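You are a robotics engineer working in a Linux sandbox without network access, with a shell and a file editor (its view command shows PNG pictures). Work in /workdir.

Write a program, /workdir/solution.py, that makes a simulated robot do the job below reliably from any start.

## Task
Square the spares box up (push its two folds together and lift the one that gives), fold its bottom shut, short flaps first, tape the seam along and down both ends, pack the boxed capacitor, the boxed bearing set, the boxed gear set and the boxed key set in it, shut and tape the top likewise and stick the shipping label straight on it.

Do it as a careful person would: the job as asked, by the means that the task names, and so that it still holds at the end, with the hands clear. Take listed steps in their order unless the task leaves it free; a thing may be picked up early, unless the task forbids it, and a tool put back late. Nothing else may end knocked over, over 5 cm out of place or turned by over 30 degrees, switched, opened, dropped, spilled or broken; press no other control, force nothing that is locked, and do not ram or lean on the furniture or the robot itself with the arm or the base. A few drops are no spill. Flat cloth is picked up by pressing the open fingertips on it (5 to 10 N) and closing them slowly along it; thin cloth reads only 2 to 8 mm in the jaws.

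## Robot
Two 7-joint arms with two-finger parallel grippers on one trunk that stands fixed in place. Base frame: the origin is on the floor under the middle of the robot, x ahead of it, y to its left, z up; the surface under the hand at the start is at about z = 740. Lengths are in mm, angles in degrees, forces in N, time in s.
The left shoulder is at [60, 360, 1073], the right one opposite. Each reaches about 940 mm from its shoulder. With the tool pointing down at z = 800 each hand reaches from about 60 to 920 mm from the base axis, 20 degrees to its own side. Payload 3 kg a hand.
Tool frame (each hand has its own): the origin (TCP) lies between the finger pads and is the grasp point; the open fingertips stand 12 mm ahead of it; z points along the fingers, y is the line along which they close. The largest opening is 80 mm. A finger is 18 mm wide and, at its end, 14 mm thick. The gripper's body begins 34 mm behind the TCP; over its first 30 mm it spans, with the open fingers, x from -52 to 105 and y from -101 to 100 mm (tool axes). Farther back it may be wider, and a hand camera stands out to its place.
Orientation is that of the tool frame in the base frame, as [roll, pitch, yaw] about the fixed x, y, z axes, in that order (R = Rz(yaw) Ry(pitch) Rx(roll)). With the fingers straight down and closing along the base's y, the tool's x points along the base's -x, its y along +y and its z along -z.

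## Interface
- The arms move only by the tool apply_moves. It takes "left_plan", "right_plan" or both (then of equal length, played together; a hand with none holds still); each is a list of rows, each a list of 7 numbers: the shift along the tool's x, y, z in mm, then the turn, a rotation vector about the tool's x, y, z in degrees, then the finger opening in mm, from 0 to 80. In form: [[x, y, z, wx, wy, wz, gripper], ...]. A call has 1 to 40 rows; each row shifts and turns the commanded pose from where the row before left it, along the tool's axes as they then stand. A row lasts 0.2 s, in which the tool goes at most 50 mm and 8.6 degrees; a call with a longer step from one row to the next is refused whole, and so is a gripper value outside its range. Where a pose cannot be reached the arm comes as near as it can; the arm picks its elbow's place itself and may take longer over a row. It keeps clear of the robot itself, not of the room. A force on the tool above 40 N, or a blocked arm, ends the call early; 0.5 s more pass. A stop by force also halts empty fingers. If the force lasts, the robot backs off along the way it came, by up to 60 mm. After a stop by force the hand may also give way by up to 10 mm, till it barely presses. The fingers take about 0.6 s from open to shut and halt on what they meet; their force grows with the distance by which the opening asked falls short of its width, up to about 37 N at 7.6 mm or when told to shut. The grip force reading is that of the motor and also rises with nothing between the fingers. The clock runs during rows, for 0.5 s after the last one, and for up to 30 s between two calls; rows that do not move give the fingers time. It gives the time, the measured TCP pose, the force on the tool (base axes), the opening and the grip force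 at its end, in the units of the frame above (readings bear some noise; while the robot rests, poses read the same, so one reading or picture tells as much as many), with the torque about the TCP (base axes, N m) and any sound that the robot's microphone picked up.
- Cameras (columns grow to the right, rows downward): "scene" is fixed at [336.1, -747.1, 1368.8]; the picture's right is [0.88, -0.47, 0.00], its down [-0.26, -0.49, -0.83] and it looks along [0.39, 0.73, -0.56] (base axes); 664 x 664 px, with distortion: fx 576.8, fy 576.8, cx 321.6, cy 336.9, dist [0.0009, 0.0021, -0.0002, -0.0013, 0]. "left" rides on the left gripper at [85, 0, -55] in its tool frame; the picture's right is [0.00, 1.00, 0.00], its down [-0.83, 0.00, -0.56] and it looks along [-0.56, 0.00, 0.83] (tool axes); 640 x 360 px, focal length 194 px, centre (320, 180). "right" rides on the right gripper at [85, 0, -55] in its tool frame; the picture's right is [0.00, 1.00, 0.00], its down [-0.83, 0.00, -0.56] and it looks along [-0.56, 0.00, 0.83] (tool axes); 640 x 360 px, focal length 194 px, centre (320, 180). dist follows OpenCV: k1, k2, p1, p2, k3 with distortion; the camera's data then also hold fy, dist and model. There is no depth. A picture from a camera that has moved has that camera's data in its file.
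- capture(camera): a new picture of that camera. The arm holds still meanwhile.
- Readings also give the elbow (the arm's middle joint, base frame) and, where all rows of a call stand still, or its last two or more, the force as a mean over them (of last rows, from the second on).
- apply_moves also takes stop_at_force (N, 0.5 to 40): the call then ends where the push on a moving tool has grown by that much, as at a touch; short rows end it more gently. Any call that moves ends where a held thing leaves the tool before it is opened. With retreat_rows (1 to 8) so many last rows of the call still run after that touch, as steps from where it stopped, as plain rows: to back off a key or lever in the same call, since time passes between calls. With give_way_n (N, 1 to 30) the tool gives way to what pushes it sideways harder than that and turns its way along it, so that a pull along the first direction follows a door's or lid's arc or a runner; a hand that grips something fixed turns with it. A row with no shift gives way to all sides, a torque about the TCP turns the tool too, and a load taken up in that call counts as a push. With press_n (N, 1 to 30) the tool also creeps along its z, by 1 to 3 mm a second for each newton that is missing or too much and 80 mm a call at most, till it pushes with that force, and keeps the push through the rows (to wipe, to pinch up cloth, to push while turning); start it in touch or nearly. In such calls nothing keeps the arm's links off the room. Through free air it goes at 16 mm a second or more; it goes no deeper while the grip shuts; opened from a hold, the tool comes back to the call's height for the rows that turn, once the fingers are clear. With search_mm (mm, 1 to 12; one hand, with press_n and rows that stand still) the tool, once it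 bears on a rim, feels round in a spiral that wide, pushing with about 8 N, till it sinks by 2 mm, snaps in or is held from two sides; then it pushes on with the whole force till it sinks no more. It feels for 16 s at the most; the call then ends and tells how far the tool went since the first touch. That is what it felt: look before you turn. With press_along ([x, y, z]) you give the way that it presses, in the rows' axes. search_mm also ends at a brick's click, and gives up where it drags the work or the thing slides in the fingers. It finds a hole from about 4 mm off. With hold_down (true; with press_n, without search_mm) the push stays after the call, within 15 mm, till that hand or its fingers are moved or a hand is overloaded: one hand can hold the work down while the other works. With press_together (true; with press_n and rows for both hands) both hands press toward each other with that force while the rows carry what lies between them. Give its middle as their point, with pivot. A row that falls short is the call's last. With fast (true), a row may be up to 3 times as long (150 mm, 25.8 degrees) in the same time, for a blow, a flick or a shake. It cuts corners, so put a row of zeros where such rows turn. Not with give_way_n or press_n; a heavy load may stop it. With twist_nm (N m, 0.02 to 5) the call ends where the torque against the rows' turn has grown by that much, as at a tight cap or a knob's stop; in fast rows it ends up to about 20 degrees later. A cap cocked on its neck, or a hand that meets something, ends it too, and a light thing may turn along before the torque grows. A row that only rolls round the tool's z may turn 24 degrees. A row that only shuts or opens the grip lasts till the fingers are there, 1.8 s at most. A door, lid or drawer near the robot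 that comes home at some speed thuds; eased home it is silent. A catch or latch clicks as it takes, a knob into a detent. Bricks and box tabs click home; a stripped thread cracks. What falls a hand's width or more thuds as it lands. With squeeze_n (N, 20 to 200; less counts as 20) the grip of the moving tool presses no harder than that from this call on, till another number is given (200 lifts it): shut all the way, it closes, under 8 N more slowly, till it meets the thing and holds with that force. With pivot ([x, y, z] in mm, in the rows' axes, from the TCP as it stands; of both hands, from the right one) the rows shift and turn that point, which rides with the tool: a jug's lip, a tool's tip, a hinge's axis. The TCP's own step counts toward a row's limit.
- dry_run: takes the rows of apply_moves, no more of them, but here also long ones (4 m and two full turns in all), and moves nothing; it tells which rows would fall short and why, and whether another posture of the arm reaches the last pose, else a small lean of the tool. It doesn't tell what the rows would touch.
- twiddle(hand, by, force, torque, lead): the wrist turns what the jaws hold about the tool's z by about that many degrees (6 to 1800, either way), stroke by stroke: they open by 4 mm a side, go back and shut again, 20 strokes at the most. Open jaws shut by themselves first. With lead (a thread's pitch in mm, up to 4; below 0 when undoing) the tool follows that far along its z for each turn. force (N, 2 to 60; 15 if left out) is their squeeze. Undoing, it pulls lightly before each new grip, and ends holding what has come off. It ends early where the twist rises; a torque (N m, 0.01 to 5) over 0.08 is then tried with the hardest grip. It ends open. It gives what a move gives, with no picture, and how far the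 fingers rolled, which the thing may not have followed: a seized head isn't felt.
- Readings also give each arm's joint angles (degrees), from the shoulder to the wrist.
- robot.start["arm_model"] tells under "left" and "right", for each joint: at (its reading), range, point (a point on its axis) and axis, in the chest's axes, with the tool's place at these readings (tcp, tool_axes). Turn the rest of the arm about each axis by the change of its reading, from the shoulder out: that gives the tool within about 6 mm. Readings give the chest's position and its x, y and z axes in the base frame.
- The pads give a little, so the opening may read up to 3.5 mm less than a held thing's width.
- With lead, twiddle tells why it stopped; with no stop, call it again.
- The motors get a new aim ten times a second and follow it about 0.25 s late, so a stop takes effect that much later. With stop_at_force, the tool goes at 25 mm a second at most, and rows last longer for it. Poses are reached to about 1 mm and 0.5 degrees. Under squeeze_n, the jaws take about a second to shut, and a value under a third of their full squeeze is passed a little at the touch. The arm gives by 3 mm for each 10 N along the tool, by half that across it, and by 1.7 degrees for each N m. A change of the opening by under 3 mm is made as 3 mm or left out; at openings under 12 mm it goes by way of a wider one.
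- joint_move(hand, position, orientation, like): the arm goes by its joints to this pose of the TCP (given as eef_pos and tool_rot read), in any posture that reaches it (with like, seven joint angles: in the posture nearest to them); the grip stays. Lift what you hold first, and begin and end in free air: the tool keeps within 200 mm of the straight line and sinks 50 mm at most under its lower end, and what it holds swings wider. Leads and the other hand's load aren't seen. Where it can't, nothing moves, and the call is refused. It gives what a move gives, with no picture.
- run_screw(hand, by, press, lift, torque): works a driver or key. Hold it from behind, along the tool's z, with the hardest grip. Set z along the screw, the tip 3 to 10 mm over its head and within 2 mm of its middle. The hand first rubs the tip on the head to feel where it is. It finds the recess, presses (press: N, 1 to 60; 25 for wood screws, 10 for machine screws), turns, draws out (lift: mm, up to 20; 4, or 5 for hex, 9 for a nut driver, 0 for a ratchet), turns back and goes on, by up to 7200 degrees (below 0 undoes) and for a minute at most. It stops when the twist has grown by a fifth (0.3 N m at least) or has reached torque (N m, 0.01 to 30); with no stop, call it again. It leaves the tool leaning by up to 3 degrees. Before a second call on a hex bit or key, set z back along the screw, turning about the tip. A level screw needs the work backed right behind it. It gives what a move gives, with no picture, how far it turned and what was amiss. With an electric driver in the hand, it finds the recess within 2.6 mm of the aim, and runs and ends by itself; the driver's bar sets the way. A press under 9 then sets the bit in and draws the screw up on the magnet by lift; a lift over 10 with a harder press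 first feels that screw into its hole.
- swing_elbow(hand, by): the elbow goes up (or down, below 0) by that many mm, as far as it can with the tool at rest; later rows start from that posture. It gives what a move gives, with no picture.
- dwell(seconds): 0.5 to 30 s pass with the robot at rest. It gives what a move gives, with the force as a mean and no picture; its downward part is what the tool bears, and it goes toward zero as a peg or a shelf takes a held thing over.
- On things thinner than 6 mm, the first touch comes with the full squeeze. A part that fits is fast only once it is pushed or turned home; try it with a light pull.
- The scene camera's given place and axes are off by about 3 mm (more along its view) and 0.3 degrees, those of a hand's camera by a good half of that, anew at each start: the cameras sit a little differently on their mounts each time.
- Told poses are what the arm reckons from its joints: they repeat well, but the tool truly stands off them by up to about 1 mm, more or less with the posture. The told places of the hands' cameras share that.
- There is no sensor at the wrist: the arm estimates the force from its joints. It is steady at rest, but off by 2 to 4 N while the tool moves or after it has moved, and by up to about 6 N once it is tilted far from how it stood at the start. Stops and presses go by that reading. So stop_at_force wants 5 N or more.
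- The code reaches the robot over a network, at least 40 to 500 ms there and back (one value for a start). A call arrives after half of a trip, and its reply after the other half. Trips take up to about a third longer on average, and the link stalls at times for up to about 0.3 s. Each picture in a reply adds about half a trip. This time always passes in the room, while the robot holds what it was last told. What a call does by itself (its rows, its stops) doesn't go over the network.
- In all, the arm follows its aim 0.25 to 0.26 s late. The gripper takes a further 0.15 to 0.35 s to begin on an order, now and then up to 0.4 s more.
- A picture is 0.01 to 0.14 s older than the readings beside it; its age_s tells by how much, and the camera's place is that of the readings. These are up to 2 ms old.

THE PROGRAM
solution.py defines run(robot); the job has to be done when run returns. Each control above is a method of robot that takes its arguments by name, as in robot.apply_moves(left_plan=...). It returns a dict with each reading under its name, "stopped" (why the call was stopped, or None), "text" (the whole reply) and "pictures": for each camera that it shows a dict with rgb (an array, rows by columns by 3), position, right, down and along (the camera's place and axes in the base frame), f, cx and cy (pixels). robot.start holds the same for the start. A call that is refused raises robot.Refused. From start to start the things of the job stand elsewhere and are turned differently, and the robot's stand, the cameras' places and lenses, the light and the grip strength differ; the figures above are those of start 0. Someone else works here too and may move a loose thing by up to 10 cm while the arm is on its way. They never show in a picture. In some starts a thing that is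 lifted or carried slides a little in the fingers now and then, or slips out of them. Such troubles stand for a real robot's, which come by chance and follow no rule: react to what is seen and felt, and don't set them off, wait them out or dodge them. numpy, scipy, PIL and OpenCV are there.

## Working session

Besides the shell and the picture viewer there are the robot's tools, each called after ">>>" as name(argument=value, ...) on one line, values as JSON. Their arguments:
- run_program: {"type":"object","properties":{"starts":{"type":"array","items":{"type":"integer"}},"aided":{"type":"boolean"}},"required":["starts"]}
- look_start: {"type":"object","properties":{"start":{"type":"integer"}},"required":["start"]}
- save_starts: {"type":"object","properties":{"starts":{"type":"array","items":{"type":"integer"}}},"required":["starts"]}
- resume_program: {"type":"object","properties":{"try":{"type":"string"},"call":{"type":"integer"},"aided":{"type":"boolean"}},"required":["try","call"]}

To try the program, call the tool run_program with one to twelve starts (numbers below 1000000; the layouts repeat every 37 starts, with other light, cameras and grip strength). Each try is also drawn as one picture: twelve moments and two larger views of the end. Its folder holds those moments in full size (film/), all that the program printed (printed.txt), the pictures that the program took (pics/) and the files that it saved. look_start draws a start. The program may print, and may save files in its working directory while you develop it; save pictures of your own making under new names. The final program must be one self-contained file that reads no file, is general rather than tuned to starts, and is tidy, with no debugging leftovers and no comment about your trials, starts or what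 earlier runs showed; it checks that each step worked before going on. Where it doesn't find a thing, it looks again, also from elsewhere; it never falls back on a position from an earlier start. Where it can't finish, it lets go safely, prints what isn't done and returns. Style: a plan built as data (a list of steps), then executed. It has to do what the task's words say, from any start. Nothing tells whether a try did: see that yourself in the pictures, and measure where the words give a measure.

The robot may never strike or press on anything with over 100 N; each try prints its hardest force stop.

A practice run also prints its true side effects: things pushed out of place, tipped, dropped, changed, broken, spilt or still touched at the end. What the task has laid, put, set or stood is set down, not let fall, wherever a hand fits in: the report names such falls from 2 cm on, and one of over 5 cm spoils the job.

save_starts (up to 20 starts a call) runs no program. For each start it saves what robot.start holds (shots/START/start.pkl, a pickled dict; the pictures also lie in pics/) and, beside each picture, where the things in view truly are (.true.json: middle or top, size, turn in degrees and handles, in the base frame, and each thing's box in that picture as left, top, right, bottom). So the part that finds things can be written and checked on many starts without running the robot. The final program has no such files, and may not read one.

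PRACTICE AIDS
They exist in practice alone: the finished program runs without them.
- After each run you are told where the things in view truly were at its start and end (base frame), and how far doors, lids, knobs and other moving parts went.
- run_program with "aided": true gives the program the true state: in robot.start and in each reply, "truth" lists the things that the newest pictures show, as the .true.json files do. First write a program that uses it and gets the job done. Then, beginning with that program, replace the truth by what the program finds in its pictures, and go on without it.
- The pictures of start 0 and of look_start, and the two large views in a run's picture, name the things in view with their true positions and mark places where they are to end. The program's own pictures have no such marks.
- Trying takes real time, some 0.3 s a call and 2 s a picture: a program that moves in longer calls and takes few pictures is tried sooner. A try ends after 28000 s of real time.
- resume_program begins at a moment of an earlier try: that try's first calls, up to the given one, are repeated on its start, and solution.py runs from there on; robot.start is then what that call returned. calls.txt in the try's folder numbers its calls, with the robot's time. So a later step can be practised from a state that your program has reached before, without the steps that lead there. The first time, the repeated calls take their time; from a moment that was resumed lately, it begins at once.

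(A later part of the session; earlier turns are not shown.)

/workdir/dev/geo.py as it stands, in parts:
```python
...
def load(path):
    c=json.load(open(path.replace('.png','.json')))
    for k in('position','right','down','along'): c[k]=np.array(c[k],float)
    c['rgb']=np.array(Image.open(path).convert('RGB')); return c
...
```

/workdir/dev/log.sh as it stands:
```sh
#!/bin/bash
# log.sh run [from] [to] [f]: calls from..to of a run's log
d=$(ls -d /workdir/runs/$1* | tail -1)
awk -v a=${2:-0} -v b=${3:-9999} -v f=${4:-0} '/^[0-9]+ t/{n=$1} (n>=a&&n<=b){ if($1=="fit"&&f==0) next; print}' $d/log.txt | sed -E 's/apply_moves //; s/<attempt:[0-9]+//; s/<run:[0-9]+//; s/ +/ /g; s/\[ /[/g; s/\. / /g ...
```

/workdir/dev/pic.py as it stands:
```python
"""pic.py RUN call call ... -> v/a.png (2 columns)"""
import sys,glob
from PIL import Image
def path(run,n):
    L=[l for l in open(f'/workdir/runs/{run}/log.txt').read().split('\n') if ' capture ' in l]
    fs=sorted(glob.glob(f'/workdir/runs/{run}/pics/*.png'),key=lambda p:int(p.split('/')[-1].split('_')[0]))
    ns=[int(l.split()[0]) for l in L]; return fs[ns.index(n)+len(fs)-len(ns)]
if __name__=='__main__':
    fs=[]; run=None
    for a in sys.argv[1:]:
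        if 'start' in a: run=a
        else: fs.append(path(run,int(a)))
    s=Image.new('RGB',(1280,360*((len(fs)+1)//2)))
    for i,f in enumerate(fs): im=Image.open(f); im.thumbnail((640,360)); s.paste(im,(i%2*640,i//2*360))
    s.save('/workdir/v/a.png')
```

>>> resume_program(try="057_start13", call=87, aided=true)

```text
start 13: the program ran to its end; ended at 406 s after 89 calls; force stops 0; side effects: none; picture: runs/062_start13/film.png
truly, at the start (base frame, mm): spares box middle [525.0, -120.0, 742.0], turned -90.0 degrees; boxed capacitor middle [696.0, 230.0, 767.0], turned 147.0 degrees; spares box inside top [480.0, -120.0, 818.0], turned -90.0 degrees; boxed bearing set middle [610.0, 286.0, 766.0], turned 152.0 degrees; boxed gear set middle [641.0, 141.0, 769.0], turned 142.0 degrees; boxed key set middle [551.0, 188.0, 765.0], turned 159.0 degrees; shipping label middle [749.0, -345.0, 815.0], turned -90.0 degrees; spares box back wall middle [525.0, -270.0, 751.0], turned to 178.0 degrees (shut 90.0, open 0.0); spares box right wall middle [525.0, -305.0, 744.0], turned to 2.0 degrees (shut 90.0, open 0.0); spares box back top flap middle [614.0, -270.0, 751.0], turned to 0.0 degrees (shut 90.0, open 0.0); spares box right top flap middle [610.0, -305.0, 744.0], turned to -0.0 degrees (shut 90.0, open 0.0); spares box back bottom flap middle [436.0, -270.0, 751.0], turned to 0.0 degrees (shut 90.0, open 0.0); spares box right bottom flap middle [440.0, -305.0, 744.0], turned to -0.0 degrees (shut 90.0, open 0.0); red tape gun middle [536.0, -489.0, 769.0], turned 0.0 degrees; label feeder middle [775.0, -345.0, 777.0], turned -90.0 degrees; spares box front top flap middle [614.0, -120.0, 742.0], turned to 0.0 degrees (shut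 90.0, open 0.0)
truly, at the end (base frame, mm): spares box middle [697.0, -117.0, 866.0], turned 21.0 degrees; boxed bearing set middle [610.0, 286.0, 766.0], turned 152.0 degrees; boxed key set middle [551.0, 188.0, 765.0], turned 159.0 degrees; shipping label middle [749.0, -345.0, 815.0], turned -90.0 degrees; spares box left bottom flap middle [601.0, -72.0, 915.0], turned to 87.3 degrees (shut 90.0, open 0.0); spares box front bottom flap middle [687.0, -89.0, 941.0], turned to 51.7 degrees (shut 90.0, open 0.0); spares box left wall middle [566.0, -85.0, 866.0], turned to 89.6 degrees (shut 90.0, open 0.0); red tape gun middle [577.0, -306.0, 769.0], turned -90.0 degrees; spares box left top flap middle [566.0, -85.0, 782.0], turned to 0.0 degrees (shut 90.0, open 0.0); spares box front top flap middle [697.0, -117.0, 778.0], turned to 0.4 degrees (shut 90.0, open 0.0); label feeder middle [775.0, -345.0, 777.0], turned -90.0 degrees; picking board middle [625.0, 208.0, 746.0], turned 150.0 degrees
truly, parts that move: spares box back wall turns from 90 (shut) to 0 (open) degrees: 178 at the start, 89.4 to 178 on the way, 90.4 at the end; spares box right wall turns from 90 (shut) to 0 (open) degrees: 2 at the start, 2 to 90.6 on the way, 90.6 at the end; spares box back top flap turns from 90 (shut) to 0 (open) degrees: 0 at the start, 0 to 1 on the way, 1 at the end; spares box right top flap turns from 90 (shut) to 0 (open) degrees: -0 at the start, -0 to -0 on the way, 0 at the end; spares box back bottom flap turns from 90 (shut) to 0 (open) degrees: 0 at the start, 0 to 46.1 on the way, 45.8 at the end; spares box right bottom flap turns from 90 (shut) to 0 (open) degrees: -0 at the start, -0 to 87.6 on the way, 86.8 at the end; spares box front top flap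 turns from 90 (shut) to 0 (open) degrees: 0 at the start, 0 to 1.2 on the way, 0.4 at the end; spares box front bottom flap turns from 90 (shut) to 0 (open) degrees: 52.5 at the start, 51.7 to 52.5 on the way, 51.7 at the end
drop 0.3 level 13.2 droop -0.5 14.5
  @108 est [ 572. -466.    5.] [11.  1. -6.] [ 446.1 -504.3  763.6] true [[443.0, -506.0, 769.0]] 6.0 0
drop 0.7 level 15.2 droop 13.0 13.1
  @130 est [ 586. -341.  269.] [  2.  -9. -15.] [ 560.8 -213.5  747.1] true [[559.0, -213.0, 769.0]] -90.0 0
   refused joint_move it found no way there; nothing moved
fetch: the hand met the tape gun instead of taking it
  @146 est [ 586. -341.  269.] [  1. -12. -26.] [ 561.4 -214.9  739.7] true [[559.0, -213.0, 769.0]] -90.0 0
   refused joint_move it found no way there; nothing moved
fetch: the hand met the tape gun instead of taking it
  @163 est [ 586. -341.  269.] [  1. -10. -18.] [ 560.9 -213.9  745.5] true [[559.0, -213.0, 769.0]] -90.0 0
   refused joint_move it found no way there; nothing moved
fetch: the hand met the tape gun instead of taking it
end 8@87 exp t406 e[ -32.7 -105.  -38.1] [92 85 48 50]/89.6 [87 87 52 46]
```

```bash
cd /workdir && dev/log.sh 062 108 140 | cut -c1-190 | grep -v capture; python3 - <<'E'
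import pickle,glob
for n in range(88,122):
    try: t=pickle.load(open(f'/workdir/runs/062_start13/truth_{n}.pkl','rb'))['red tape gun']; print(n,t['centre'],t['yaw'],t['tilt'])
    except Exception: pass
E
python3 dev/pic.py 062_start13 107 108 129 130
```

```text
109 t256.4 cross:741<travel:763<peer:782 | l [382.6 -306.9 1090.2] F[-0.3 0.4 -0.6] w80.0 | r [527.9 -496.9 898.2] F[1.6 -0.7 0.7] w79.6
111 t258.5 take_gun:1368<_exp:1918<outcome:1816 | l [382.4 -307 1090.4] F[-1.6 0.2 -2.2] w80.0 | r [499.9 -502.1 823 ] F[1.5 -0.6 0.2] w55.6
112 t261.8 take:864<take_gun:1369<_exp:1918 | l [382.4 -307 1090.4] F[-0.5 0.2 -1.2] w80.0 | r [508.9 -501.1 767.3] F[0.1 -0.7 1.1] w55.6
113 t263.6 grip:714<take:866<take_gun:1369 | l [382.4 -307 1090.4] F[-0.4 0.2 -1.2] w80.0 | r [508.8 -501.1 767.6] F[0.3 0.1 1.1] w22.0
115 t266.8 _exp:1919<outcome:1816 | l [382.5 -307 1090.4] F[-1 0.4 -1.3] w80.0 | r [507.6 -501.3 917.6] F[1.6 0.9 -5 ] w22.0
117 t270.0 _exp:1922<outcome:1816 | l [382.5 -307 1090.5] F[-0.6 -0.5 0 ] w80.0 | r [577.8 -468.3 1016.6] F[3.7 2.2 -6.4] w22.0
119 t272.3 grip:714<_exp:1923<outcome:1816 | l [382.4 -307 1090.4] F[-0.3 -0.6 0.8] w80.0 | r [577.6 -468.7 1017.5] F[3.2 2.6 -3.1] w69.8
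120 t274.0 dwell wait:665<_exp:1923<outcome:1816 | l [382.4 -307 1090.4] F[-0.3 -0.4 0.7] w80.0 | r [577.6 -468.7 1017.6] F[3 2.7 -3 ] w69.8
121 t275.3 grip:714<get_clear:1802<_exp:1923 | l [382.4 -307 1090.4] F[-0.2 -0.4 0.8] w80.0 | r [577.6 -468.7 1017.6] F[3.1 2.5 -3.1] w69.8
122 t276.5 get_clear:1806<_exp:1923<outcome:1816 | l [382.4 -307 1090.6] F[-0.1 -0.5 0.2] w80.0 | r [571.8 -494.6 1030.9] F[2.9 5.3 -3.7] w69.8
123 t277.4 rise:725<get_clear:1807<_exp:1923 | l [382.5 -307.1 1090.3] F[1 -0.6 -0.6] w80.0 | r [572 -494.8 1060 ] F[3.1 1.4 -4.1] w69.8
124 t281.1 cross:741<travel:763<peer:782 | l [469.9 190.4 1149.3] F[-1.6 -0.3 -0.2] w80.0 | r [470.4 -290.4 1149.9] F[0.9 -1.5 0.9] w79.8
127 t285.9 joint_move swing:730<travel:762<peer:782 | l [469.9 190.5 1149.4] F[-1.2 -1.1 -1.6] w80.0 | r [561.9 -541.3 1089.8] F[-0.4 1.8 0.8] w79.8
128 t289.6 cross:741<travel:763<peer:782 | l [544.2 -200.6 1090.2] F[-0.9 0.4 -0.4] w80.0 | r [561.6 -470.8 1090 ] F[0.9 -0.5 -0.4] w79.8
REFUSED joint_move it found no way there; nothing moved
131 t301.4 travel:767<right_gun:1425<return_gun:1441 | l [469.4 340.7 1100.5] F[-0.7 -2 0 ] w80.0 | r [561.8 -471 1089.9] F[1.8 0.8 -1.6] w79.8
132 t303.0 travel:767<right_gun:1425<return_gun:1441 | l [470.1 340.1 1100.5] F[-2.5 0.7 -1.7] w80.0 | r [470.2 -440.1 1099.6] F[2.2 -1.8 -1.2] w79.8
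133 t304.4 joint_move swing:730<travel:770<right_gun:1425 | l [470 340.2 1100.2] F[-2 0.9 -1.2] w80.0 | r [470.4 -440.4 1099.9] F[2.3 0.3 -0.6] w79.8
134 t305.7 cross:741<travel:771<right_gun:1425 | l [470 340.2 1100.2] F[-1.5 0.8 -1.5] w80.0 | r [470.5 -440.4 1099.9] F[2.3 0.3 -0.6] w79.8
135 t310.6 joint_move swing:730<travel:770<right_gun:1425 | l [469.9 340.1 1100.3] F[-0.8 0.6 -0.1] w80.0 | r [470 -439.8 1100.1] F[0.3 0.6 -1.4] w79.8
136 t314.0 cross:741<travel:771<right_gun:1425 | l [470.1 340.2 1100.1] F[-2 0.1 1 ] w80.0 | r [542 -253.4 821.7] F[0.8 0.8 0.5] w63.8
137 t317.5 take:864<right_gun:1426<return_gun:1441 | l [470 339.9 1100.3] F[0.5 0.7 0.3] w80.0 | r [558.3 -261.9 765.1] F[1.7 0.6 -0.2] w63.8 STOP stopped in row 14 (right hand): the force o
 >> stopped in row 14 (right hand): the force on the tool changed by as much as was asked; the commanded pose now lies on the row's line, as far along as the tool got
138 t318.9 grip:714<get_clear:1802<outcome:1821 | l [470.1 339.9 1100.2] F[0.6 0.6 0.2] w80.0 | r [557.6 -262.8 765 ] F[1.6 1.6 -0.4] w63.8
139 t320.0 get_clear:1806<outcome:1821<_exp:1925 | l [470.2 339.9 1100.2] F[-0.1 -1.1 -1 ] w80.0 | r [549.9 -258.2 793 ] F[2.1 -0.5 -1.7] w63.8
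140 t322.0 rise:725<get_clear:1807<outcome:1821 | l [470.3 339.9 1100.1] F[-0.9 0.3 -1.7] w80.0 | r [549.2 -259.1 1059.5] F[0.8 1 -1.1] w63.8
89 [536.0, -489.0, 769.0] 0.0 0
93 [536.0, -491.0, 769.0] 0.0 0
95 [536.0, -491.0, 918.0] 0.0 1
97 [567.0, -475.0, 963.0] 3.0 29
107 [535.0, -480.0, 769.0] 6.0 0
108 [535.0, -480.0, 769.0] 6.0 0
110 [535.0, -480.0, 769.0] 6.0 0
114 [535.0, -481.0, 769.0] 6.0 0
116 [534.0, -482.0, 910.0] 6.0 17
118 [607.0, -459.0, 1030.0] 4.0 63
```

View /workdir/v/a.png

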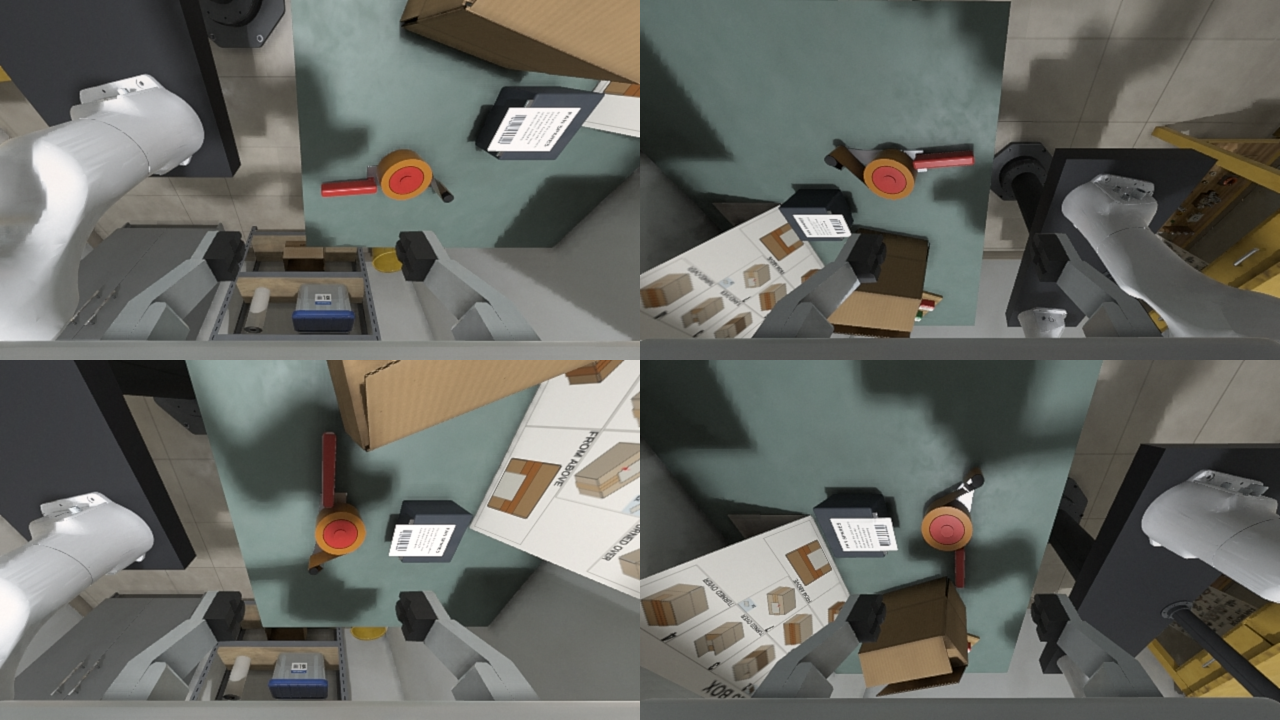

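```bash
cd /workdir && wc -l src/*.py && cat src/10_head.py src/20_shapes.py src/30_vision.py
```

```text
  197 src/10_head.py
  106 src/20_shapes.py
  219 src/30_vision.py
  263 src/40_arms.py
  281 src/50_scene.py
  215 src/60_box.py
   67 src/70_flaps.py
  240 src/75_tape.py
   76 src/80_pack.py
   92 src/85_label.py
   84 src/90_plan.py
 1840 total
"""Set up a folding box, pack four boxed parts in it, tape it shut and label it.

The job is the list PLAN at the end of this file. Every step looks before it acts, checks its
result and is tried again if the check fails. Lengths are in mm, angles in degrees.
"""
from contextlib import suppress
from dataclasses import astuple, dataclass, replace
from functools import partial
from itertools import product

import cv2
import numpy as np
from scipy.ndimage import map_coordinates
from scipy.optimize import least_squares
from scipy.spatial.transform import Rotation

X, Y, Z = np.eye(3)
HANDS = ("left", "right")
SIDE = {"left": 1, "right": -1}
TABLE = 740.0
TIP = 12.0                      # the fingertips stand this far ahead of the TCP
CLEAR = 320.0                   # at this height above the table a hand passes over everything
NEAR, FAR = 230.0, 690.0        # a wrist works with ease between these distances from its shoulder
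SHOULDER = {hand: np.array([60.0, 360.0 * SIDE[hand], 1073.0]) for hand in HANDS}
PARK = {"left": np.array([470.0, 340.0, 1100.0]), "right": np.array([470.0, -440.0, 1100.0])}
LOOKOUTS = ((470, -50), (600, -130), (600, 100), (400, 0))

# The hand as balls: their middles in the tool frame, and their radii.
HAND = np.array([(0, -42, 0, 12), (0, 42, 0, 12), (0, -82, -54, 22), (0, 82, -54, 22), (0, -82, -88, 22), (0, 82, -88, 22),
                 (88, 0, -62, 19), (-37, 0, -60, 18), (0, 0, -140, 46), (0, 0, -200, 50)])
FOREARM = 55.0

# The box: half sizes to the inner faces, and heights above the middle of its walls.
HALF_LONG, HALF_WIDE, CARD = 110.0, 75.0, 3.5
LONG_HINGE, SHORT_HINGE, FLAP = 50.5, 47.0, 77.0
LID = 52.5                      # outer face of shut flaps
REACH_OF_FLAPS = LONG_HINGE + FLAP
HALF_FLAT = HALF_LONG + HALF_WIDE

# The tape gun, lying on its side: along it from its middle, and to its left.
GUN_GRIP, GUN_ROLLER, GUN_HUB = (-30.0, -18.0), (142.0, -52.0), (36.0, 9.0)
GUN_HANDLE_WIDTH, GUN_HANDLE_HEIGHT, GUN_MID, ROLLER = 22.0, 28.0, 30.0, 12.5

LABEL_LONG, LABEL_WIDE, LABEL_HEIGHT = 114.0, 76.0, 75.0
LABEL_ACROSS = -32.0            # the label goes on the front flap, as the leaflet shows
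BOARD_SIZE = (200.0, 220.0, 12.0)
PACKING_YAW = -30.0

# Colours as log(red / green) and log(blue / green), with the grey of the hand at zero.
COLOUR = {
    "grey": (0.0, 0.0), "table": (-0.13, -0.02), "card": (0.17, -0.27), "tape": (0.42, -0.78),
    "red": (0.9, -0.1), "blue": (-0.42, 0.45), "green": (-0.54, -0.42), "orange": (0.62, -0.74),
    "slate": (-0.08, 0.14),
}


@dataclass(frozen=True)
class Part:
    """A boxed part, and the quarter of the box's floor that it goes to."""
    name: str
    colour: str
    size: tuple
    along: int
    across: int


PARTS = (
    Part("capacitor", "blue", (62, 42, 30), 1, 1),
    Part("bearing set", "green", (52, 40, 28), 1, -1),
    Part("gear set", "orange", (66, 48, 34), -1, 1),
    Part("key set", "red", (58, 36, 26), -1, -1),
)


class Trouble(Exception):
    """A step did not go as it should."""


class Refusal(Trouble):
    """The robot would not make a move."""


class Loss(Trouble):
    """The jaws have lost touch with what was between them."""


# ---------------------------------------------------------------------------- geometry

def sin(degrees):
    return np.sin(np.radians(degrees))


def cos(degrees):
    return np.cos(np.radians(degrees))


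def unit(vector):
    return vector / np.linalg.norm(vector, axis=-1, keepdims=True)


def wrap(degrees, period=360.0):
    return (degrees + period / 2) % period - period / 2


def ramp(value, low, high):
    return np.clip((value - low) / (high - low), 0.0, 1.0)


def turn(axis, degrees):
    return Rotation.from_rotvec(unit(axis) * degrees, degrees=True).as_matrix()


def steps(start, end, size):
    """Even values from start to end, at most size apart."""
    return np.linspace(start, end, int(abs(end - start) / size) + 2)


def tool(fingers, camera):
    """Tool axes with the fingers along one direction and the camera toward the other."""
    z = unit(fingers)
    x = unit(camera - z * (camera @ z))
    return np.column_stack([x, np.cross(z, x), z])


def leaning(toward, degrees):
    """Direction of the fingers of an upright hand whose wrist leans toward one side."""
    return -Z * cos(degrees) - toward * sin(degrees)


def tips_at(point, fingers, camera, opening=None):
    """The waypoint that puts the fingertips at a point."""
    axes = tool(fingers, camera)
    return point - TIP * axes[:, 2], axes, opening


def shifted(waypoint, by=0.0, opening=None):
    return waypoint[0] + by, waypoint[1], opening


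def backed(waypoint, by, opening=None):
    """A waypoint, drawn back along the fingers."""
    return shifted(waypoint, -by * waypoint[1][:, 2], opening)


def raised(waypoint, height):
    """A waypoint, lifted to a height above the table if it is lower."""
    return shifted(waypoint, Z * max(0.0, TABLE + height - waypoint[0][2]), waypoint[2])


def parked(hand):
    return PARK[hand], tool(-Z, SIDE[hand] * Y), None


@dataclass(frozen=True)
class Frame:
    """A place on the table with a heading; u points along it and v to its left."""
    x: float
    y: float
    yaw: float

    @property
    def u(self):
        return np.array([cos(self.yaw), sin(self.yaw), 0.0])

    @property
    def v(self):
        return np.cross(Z, self.u)

    def at(self, along=0.0, across=0.0, up=0.0):
        return np.array([self.x, self.y, TABLE + up]) + self.u * along + self.v * across

    def place(self, points):
        return self.at() + np.asarray(points, float) @ np.array([self.u, self.v, Z])

    def local(self, points):
        return (points - self.at()) @ np.array([self.u, self.v, Z]).T

    def moved(self, along=0.0, across=0.0, by=0.0):
        x, y, _ = self.at(along, across)
        return Frame(x, y, self.yaw + by)

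    def facing(self, yaw, period=180.0):
        """The same place, with the equivalent heading that is nearest to yaw."""
        return replace(self, yaw=yaw + wrap(self.yaw - yaw, period))

    def toward(self, other, share):
        a, b = np.array([self.x, self.y, self.yaw]), np.array([other.x, other.y, other.yaw])
        return Frame(*(a + (b - a) * share))

    def holds(self, points, length, width):
        """Whether points lie over an oblong about this place."""
        return bool(np.all(np.abs(self.local(points)[..., :2]) < (length / 2, width / 2)))

    def distance(self, other):
        return np.hypot(self.x - other.x, self.y - other.y)


# ---------------------------------------------------------------------------- shapes
# A shape is a list of convex polygons in a Frame's axes, with heights above the table.

def rectangle(length, width, height, along=0.0, across=0.0):
    corners = np.array([(-1, -1), (1, -1), (1, 1), (-1, 1)]) * (length / 2, width / 2)
    return np.column_stack([corners + (along, across), np.full(4, height)])


def border(length, width, along=0.0, across=0.0):
    """Points all round an oblong on the table."""
    corners = rectangle(length, width, 0, along, across)
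    return np.linspace(corners, np.roll(corners, 1, axis=0), 12).reshape(-1, 3)


def disc(centre, radius, height):
    angles = np.arange(0, 360, 20)
    return np.column_stack([centre[0] + radius * cos(angles), centre[1] + radius * sin(angles),
                            np.full(len(angles), height)])


def prism(foot, height):
    top = foot + Z * height
    return [foot, top] + [np.array([foot[i - 1], foot[i], top[i], top[i - 1]]) for i in range(len(foot))]


def cuboid(length, width, low, high, along=0.0, across=0.0):
    return prism(rectangle(length, width, low, along, across), high - low)


@dataclass(frozen=True)
class Form:
    """The angle between the box's walls, and how far its upper flaps are folded in.

    right is the long flap at -v, and left that at +v.
    """
    corner: float = 90.0
    short: float = 0.0
    right: float = 0.0
    left: float = 0.0


def tube(form, lower):
    """The box about its own middle, with z along its folds and its lower flaps at an angle."""
    long = X * (2 * HALF_LONG + CARD)
    short = (X * cos(form.corner) + Y * sin(form.corner)) * (2 * HALF_WIDE + CARD)
    folds = [(a * long + b * short) / 2 for a, b in ((-1, -1), (1, -1), (1, 1), (-1, 1))]
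    shape = []
    for i, upper in enumerate((form.short, form.right, form.short, form.left)):
        along = unit(folds[i] - folds[i - 1])
        inward, hinge = np.cross(Z, along), LONG_HINGE if i % 2 else SHORT_HINGE
        a, b = (fold - inward * CARD / 2 for fold in (folds[i - 1] - along, folds[i] + along))
        shape.append(np.array([a - Z * hinge, b - Z * hinge, b + Z * hinge, a + Z * hinge]))
        a, b = a + along * CARD, b - along * CARD
        for end, angle in ((Z, upper), (-Z, lower)):
            flap = (end * cos(angle) + inward * sin(angle)) * (FLAP - 1)
            shape.append(np.array([a, b, b + flap, a + flap]) + end * hinge)
    return shape


@dataclass(frozen=True)
class Stance:
    """How the opened box rests: its roll about u, and the angle of the flaps that are not watched."""
    roll: float
    lower: float

    def mid(self, form):
        """Height of the middle of its walls."""
        if self.roll:
            return (HALF_WIDE + CARD / 2) * sin(form.corner) + CARD / 2
        return LID if self.lower else REACH_OF_FLAPS - 1.5

    def shape(self, form):
        return [polygon @ turn(X, self.roll).T + Z * self.mid(form) for polygon in tube(form, self.lower)]


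@dataclass(frozen=True)
class Tumble:
    """How the tape gun lies after a fall: rolled about its handle, pitched, and lifted by what it lies on."""
    roll: float
    pitch: float = 0.0
    lift: float = 0.0

    @property
    def axes(self):
        return turn(Y, self.pitch) @ turn(X, self.roll)

    def place(self, points):
        """Where points of the gun come to lie, about the place under the middle of its roll."""
        turned, body = (np.subtract(some, (*GUN_HUB, GUN_MID)) @ self.axes.T for some in (points, GUN_CORNERS))
        return turned + Z * (self.lift - body[:, 2].min())

    @property
    def shape(self):
        return np.split(self.place(GUN_CORNERS), np.cumsum([len(polygon) for polygon in GUN_BODY[:-1]]))


LYING, BOTTOM_UP, UPRIGHT = Stance(90, 0), Stance(0, 0), Stance(0, 90)
FLAT_BOX = cuboid(370, 2 * REACH_OF_FLAPS, 1, 9)
BOARD = cuboid(*BOARD_SIZE[:2], 0, BOARD_SIZE[2])
LABEL = [rectangle(LABEL_LONG, LABEL_WIDE, LABEL_HEIGHT)]
GUN_HANDLE = cuboid(129, 20, 16, 44, -88, -17.5)
GUN_RED = GUN_HANDLE + [disc(GUN_HUB, 36.3, 54.5)]
GUN_BODY = GUN_HANDLE + prism(disc(GUN_HUB, 54, 6), 48)
GUN_CORNERS = np.vstack(GUN_BODY)


# ---------------------------------------------------------------------------- seeing

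def chroma(rgb):
    rgb = rgb + 4.0
    return np.log(rgb[..., [0, 2]] / rgb[..., 1:2])


def hand_grey(picture):
    """Colour cast of a hand camera, read off the hand's body at the picture's lower edge."""
    return chroma(np.median(picture["rgb"][350:358, 200:440].reshape(-1, 3), axis=0))


class View:
    """A hand camera's picture, as maps that tell how much each pixel looks like something."""

    def __init__(self, picture, grey, opening):
        self.eye = np.array(picture["position"], float)
        self.axes = np.array([picture[key] for key in ("right", "down", "along")], float)
        self.focal, self.centre = picture["f"], np.array([picture["cx"], picture["cy"]], float)
        rgb = cv2.GaussianBlur(picture["rgb"].astype(np.float32), (0, 0), 0.6)
        self.chroma = (chroma(rgb) - grey).astype(np.float32)
        self.warmth = self.chroma[..., 0] - self.chroma[..., 1]
        self.light = np.log(rgb.mean(axis=2) + 4.0)
        rows, columns = np.indices(self.light.shape)
        off = np.abs(columns - self.centre[0]) - 0.95 * opening
        self.hidden = (rows > 340) | ((rows > 228) & (off > -10) & (off < 45 + (rows - 228)))
        self.hidden[[0, -1]] = self.hidden[:, [0, -1]] = True

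    def pixels(self, points):
        local = (points - self.eye) @ self.axes.T
        return self.centre + self.focal * local[..., :2] / np.maximum(local[..., 2:], 1.0)

    def points(self, pixels, height):
        """Where the rays through some pixels meet the level plane at a height above the table."""
        rays = (pixels - self.centre) / self.focal @ self.axes[:2] + self.axes[2]
        return self.eye + rays * (TABLE + height - self.eye[2]) / np.minimum(rays[..., 2:], -1e-3)

    def read(self, image, points):
        """Values of a map at a table of points; NaN where they are out of sight."""
        where = self.pixels(points).astype(np.float32)
        image = np.where(self.hidden, np.nan, image).astype(np.float32)
        return cv2.remap(image, where, None, cv2.INTER_LINEAR, borderValue=np.nan)

    def like(self, colours, others):
        near, far = (np.min([np.linalg.norm(self.chroma - COLOUR[name], axis=2) for name in names], axis=0)
                     for names in (colours, others))
        return ramp(far / (near + far + 1e-6), 0.25, 0.75)

    def only(self, colour):
        return self.like([colour], [name for name in COLOUR if name != colour])

    def card(self):
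        return ramp(self.warmth, 0.06, 0.36) - ramp(self.warmth, 0.75, 1.0)

    def red(self):
        return self.like(["red"], ["table", "card", "tape", "orange"])

    def gun(self):
        return self.like(["red", "tape", "orange"], ["table", "card", "grey", "slate"])

    def tinted(self, colour):
        """The hue of a boxed part, even where it is pale, with the white print on it filled in."""
        hue = unit(np.array(COLOUR[colour]))

        def strength(chroma):
            return chroma @ hue - 1.5 * np.abs(chroma @ (hue[1], -hue[0]))

        plain = max(strength(np.array(COLOUR[name])) for name in ("grey", "table", "card", "slate"))
        coloured = ramp(strength(self.chroma) - plain, 0.1, 0.3)
        return cv2.morphologyEx(coloured.astype(np.float32), cv2.MORPH_CLOSE, np.ones((7, 7)))

    def label(self):
        bright = ramp(self.light - cv2.dilate(self.light, np.ones((25, 25))), -0.9, -0.4)
        return smoothed(self.like(["grey"], ["table", "card", "slate"]) * bright)

    def carton(self, colour):
        """A boxed part of a colour, with the white labels that it bears."""
        others = [name for name in COLOUR if name not in ("grey", "slate", "tape", colour)]
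        return smoothed(np.maximum(self.like(["grey", colour], others), self.tinted(colour)))


def smoothed(image):
    """A map without its narrow gaps and its thin lines."""
    image = cv2.morphologyEx(image.astype(np.float32), cv2.MORPH_CLOSE, np.ones((3, 3)))
    return cv2.morphologyEx(image, cv2.MORPH_OPEN, np.ones((3, 3)))


def edge_points(shape, spacing):
    """Points along all edges of a shape, and the directions of these edges."""
    starts = np.vstack(shape)
    edges = np.vstack([np.roll(polygon, 1, axis=0) for polygon in shape]) - starts
    counts = np.ceil(np.linalg.norm(edges, axis=1) / spacing - 1e-6).astype(int)
    shares = np.concatenate([(np.arange(count) + 0.5) / count for count in counts])
    starts, edges = np.repeat(starts, counts, axis=0), np.repeat(edges, counts, axis=0)
    return starts + edges * shares[:, None], edges


def outline(view, shape, frame, spacing):
    """Which edge points of a shape a view sees on its outline, and the way inward from them."""
    cover = np.zeros(view.light.shape, np.uint8)
    for polygon in shape:
        corners = view.pixels(frame.place(polygon)).clip(-2e3, 2e3)
        cv2.fillConvexPoly(cover, np.round(corners * 16).astype(np.int32), 1, shift=4)
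    points, edges = edge_points(shape, spacing)
    rays = points - frame.local(view.eye)
    normals = unit(np.cross(edges, rays) + 1e-9)
    probe = normals * 2.0 * np.linalg.norm(rays, axis=1, keepdims=True) / view.focal
    ahead, behind = view.read(cover, frame.place([points + probe, points - probe]))
    keep = np.abs(ahead - behind) > 0.6
    return keep, normals[keep] * np.sign(ahead - behind)[keep, None]


def contrast(view, image, pairs, poses):
    """For each pose (x, y, yaw), the summed fall of a map from inner to outer points."""
    sums = []
    for chunk in np.array_split(poses, len(poses) // 4000 + 1):
        x, y, c, s = chunk[:, :1], chunk[:, 1:2], cos(chunk[:, 2:]), sin(chunk[:, 2:])
        inner, outer = (view.read(image, np.stack(np.broadcast_arrays(
            x + c * a - s * b, y + s * a + c * b, TABLE + z), axis=-1)) for a, b, z in pairs.transpose(0, 2, 1))
        sums.append(np.nansum(np.clip(inner - outer, -1, 1), axis=1))
    return np.concatenate(sums)


def fit(evidence, shape, guess, reach=(20, 20), swing=10, coarse=6.0):
    """Find a shape by its outline, within reach of a guess and turned by swing at most.

    evidence is a list of (view, map). Returns the frame and the share of the outline that fits.
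    """
    radius = max(np.hypot(*polygon[:, :2].T).max() for polygon in shape)
    pitch = coarse
    while True:
        angle = np.degrees(pitch / radius)
        ranges = [np.arange(-(span // size), span // size + 1) * size
                  for span, size in zip((*reach, swing), (pitch, pitch, angle))]
        poses = np.stack(np.meshgrid(*ranges), axis=-1).reshape(-1, 3) + (guess.x, guess.y, guess.yaw)
        total, count = np.zeros(len(poses)), 0
        for view, image in evidence:
            pixel = np.linalg.norm(guess.at() - view.eye) / view.focal
            spacing = radius / (6 if pitch == coarse else 16)
            keep, inward = outline(view, shape, guess, spacing)
            if keep.any():
                points, gap = edge_points(shape, spacing)[0][keep], inward * max(pitch, 2 * pixel)
                total += contrast(view, image, np.stack([points + gap, points - gap]), poses)
                count += keep.sum()
        if count < 8:
            return guess, 0.0
        guess, quality = Frame(*poses[total.argmax()]), total.max() / count
        if pitch < 2.5:
            return guess, quality
        reach, swing, pitch = (1.6 * pitch, 1.6 * pitch), 1.6 * angle, pitch / 2


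def edge_distance(image):
    """For each pixel of a map, how many pixels it lies inside (or, below zero, outside) its patches."""
    mask = (cv2.resize(image, None, fx=2, fy=2) > 0.5).astype(np.uint8)
    inside, outside = (cv2.distanceTransform(part, cv2.DIST_L2, 5) for part in (mask, 1 - mask))
    return cv2.resize(inside - outside - (mask - 0.5), None, fx=0.5, fy=0.5, interpolation=cv2.INTER_AREA) / 2


def refine(evidence, shape_of, frame, angles=(), spacing=9.0):
    """Settle a frame, and the angles that its shape depends on, on the edges in some maps.

    Returns both, and the share of the outline that then lies on an edge.
    """
    fields = [(view, edge_distance(image)) for view, image in evidence]
    first = values = np.array([*astuple(frame), *angles])

    def misses(values):
        points = Frame(*values[:3]).place(edge_points(shape_of(*values[3:]), spacing)[0])
        return np.concatenate([map_coordinates(field, view.pixels(points[keep]).T[::-1], order=1, mode="nearest")
                               for (view, field), keep in zip(fields, keeps)] + [(values - first) / 25])

    for _ in range(2):
        keeps = [outline(view, shape_of(*values[3:]), Frame(*values[:3]), spacing)[0] for view, _ in fields]
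        values = least_squares(misses, values, loss="cauchy", f_scale=1.5, max_nfev=15, bounds=(first - 45, first + 45),
                               diff_step=0.1 / np.maximum(np.abs(values), 1e-3)).x
    return Frame(*values[:3]), values[3:], np.mean(np.exp(-(misses(values) / 2.5) ** 2))


def match(evidence, stance, form, guess, reach, swing, coarse):
    """Place, stance, form and quality of the opened box, starting from a guess of its form and place."""
    frame, _ = fit(evidence, stance.shape(form), guess, (reach, reach), swing, coarse)
    frame, angles, quality = refine(evidence, lambda *angles: stance.shape(Form(*angles)), frame, astuple(form))
    return frame, stance, Form(*angles), quality


def table_edge(view):
    """x of the table's front edge."""
    xs, ys = np.arange(250.0, 650.0, 2.0), view.eye[1] + np.arange(-300.0, 300.0, 10.0)
    grid = np.stack(np.broadcast_arrays(xs[:, None], ys, TABLE), axis=-1)
    seen = np.nan_to_num(view.read(view.only("table"), grid)).mean(axis=1)
    return xs[np.argmax(seen > 0.5 * seen.max())]


def slot_side(views, frame):
    """Above zero if the slots between the upper flaps of the flat box lie toward -u."""
    across = np.r_[-118:-60:4, 62:120:4]
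    depth = np.zeros(2)
    for view in views:
        for i, side in enumerate((-1, 1)):
            grid = np.array([[frame.at(side * along, b, 9) for b in across] for along in range(23, 48)])
            light = view.read(view.light, grid)
            dips = np.median(light, axis=0) - light.min(axis=0)
            depth[i] += np.nansum(dips)
    return depth[0] - depth[1]


def blobs(view, image, height, least):
    """Places and areas (mm²) of the patches of a map, largest first, at a height above the table."""
    mask = ((image > 0.6) & ~view.hidden).astype(np.uint8)
    _, _, stats, centres = cv2.connectedComponentsWithStats(mask)
    found = []
    for pixels, point in zip(stats[1:, cv2.CC_STAT_AREA], view.points(centres[1:], height)):
        area = pixels * ((point - view.eye) @ view.axes[2] / view.focal) ** 2
        if area > least and pixels > 8:
            found.append((area, point))
    return [point for _, point in sorted(found, key=lambda blob: -blob[0])]
```

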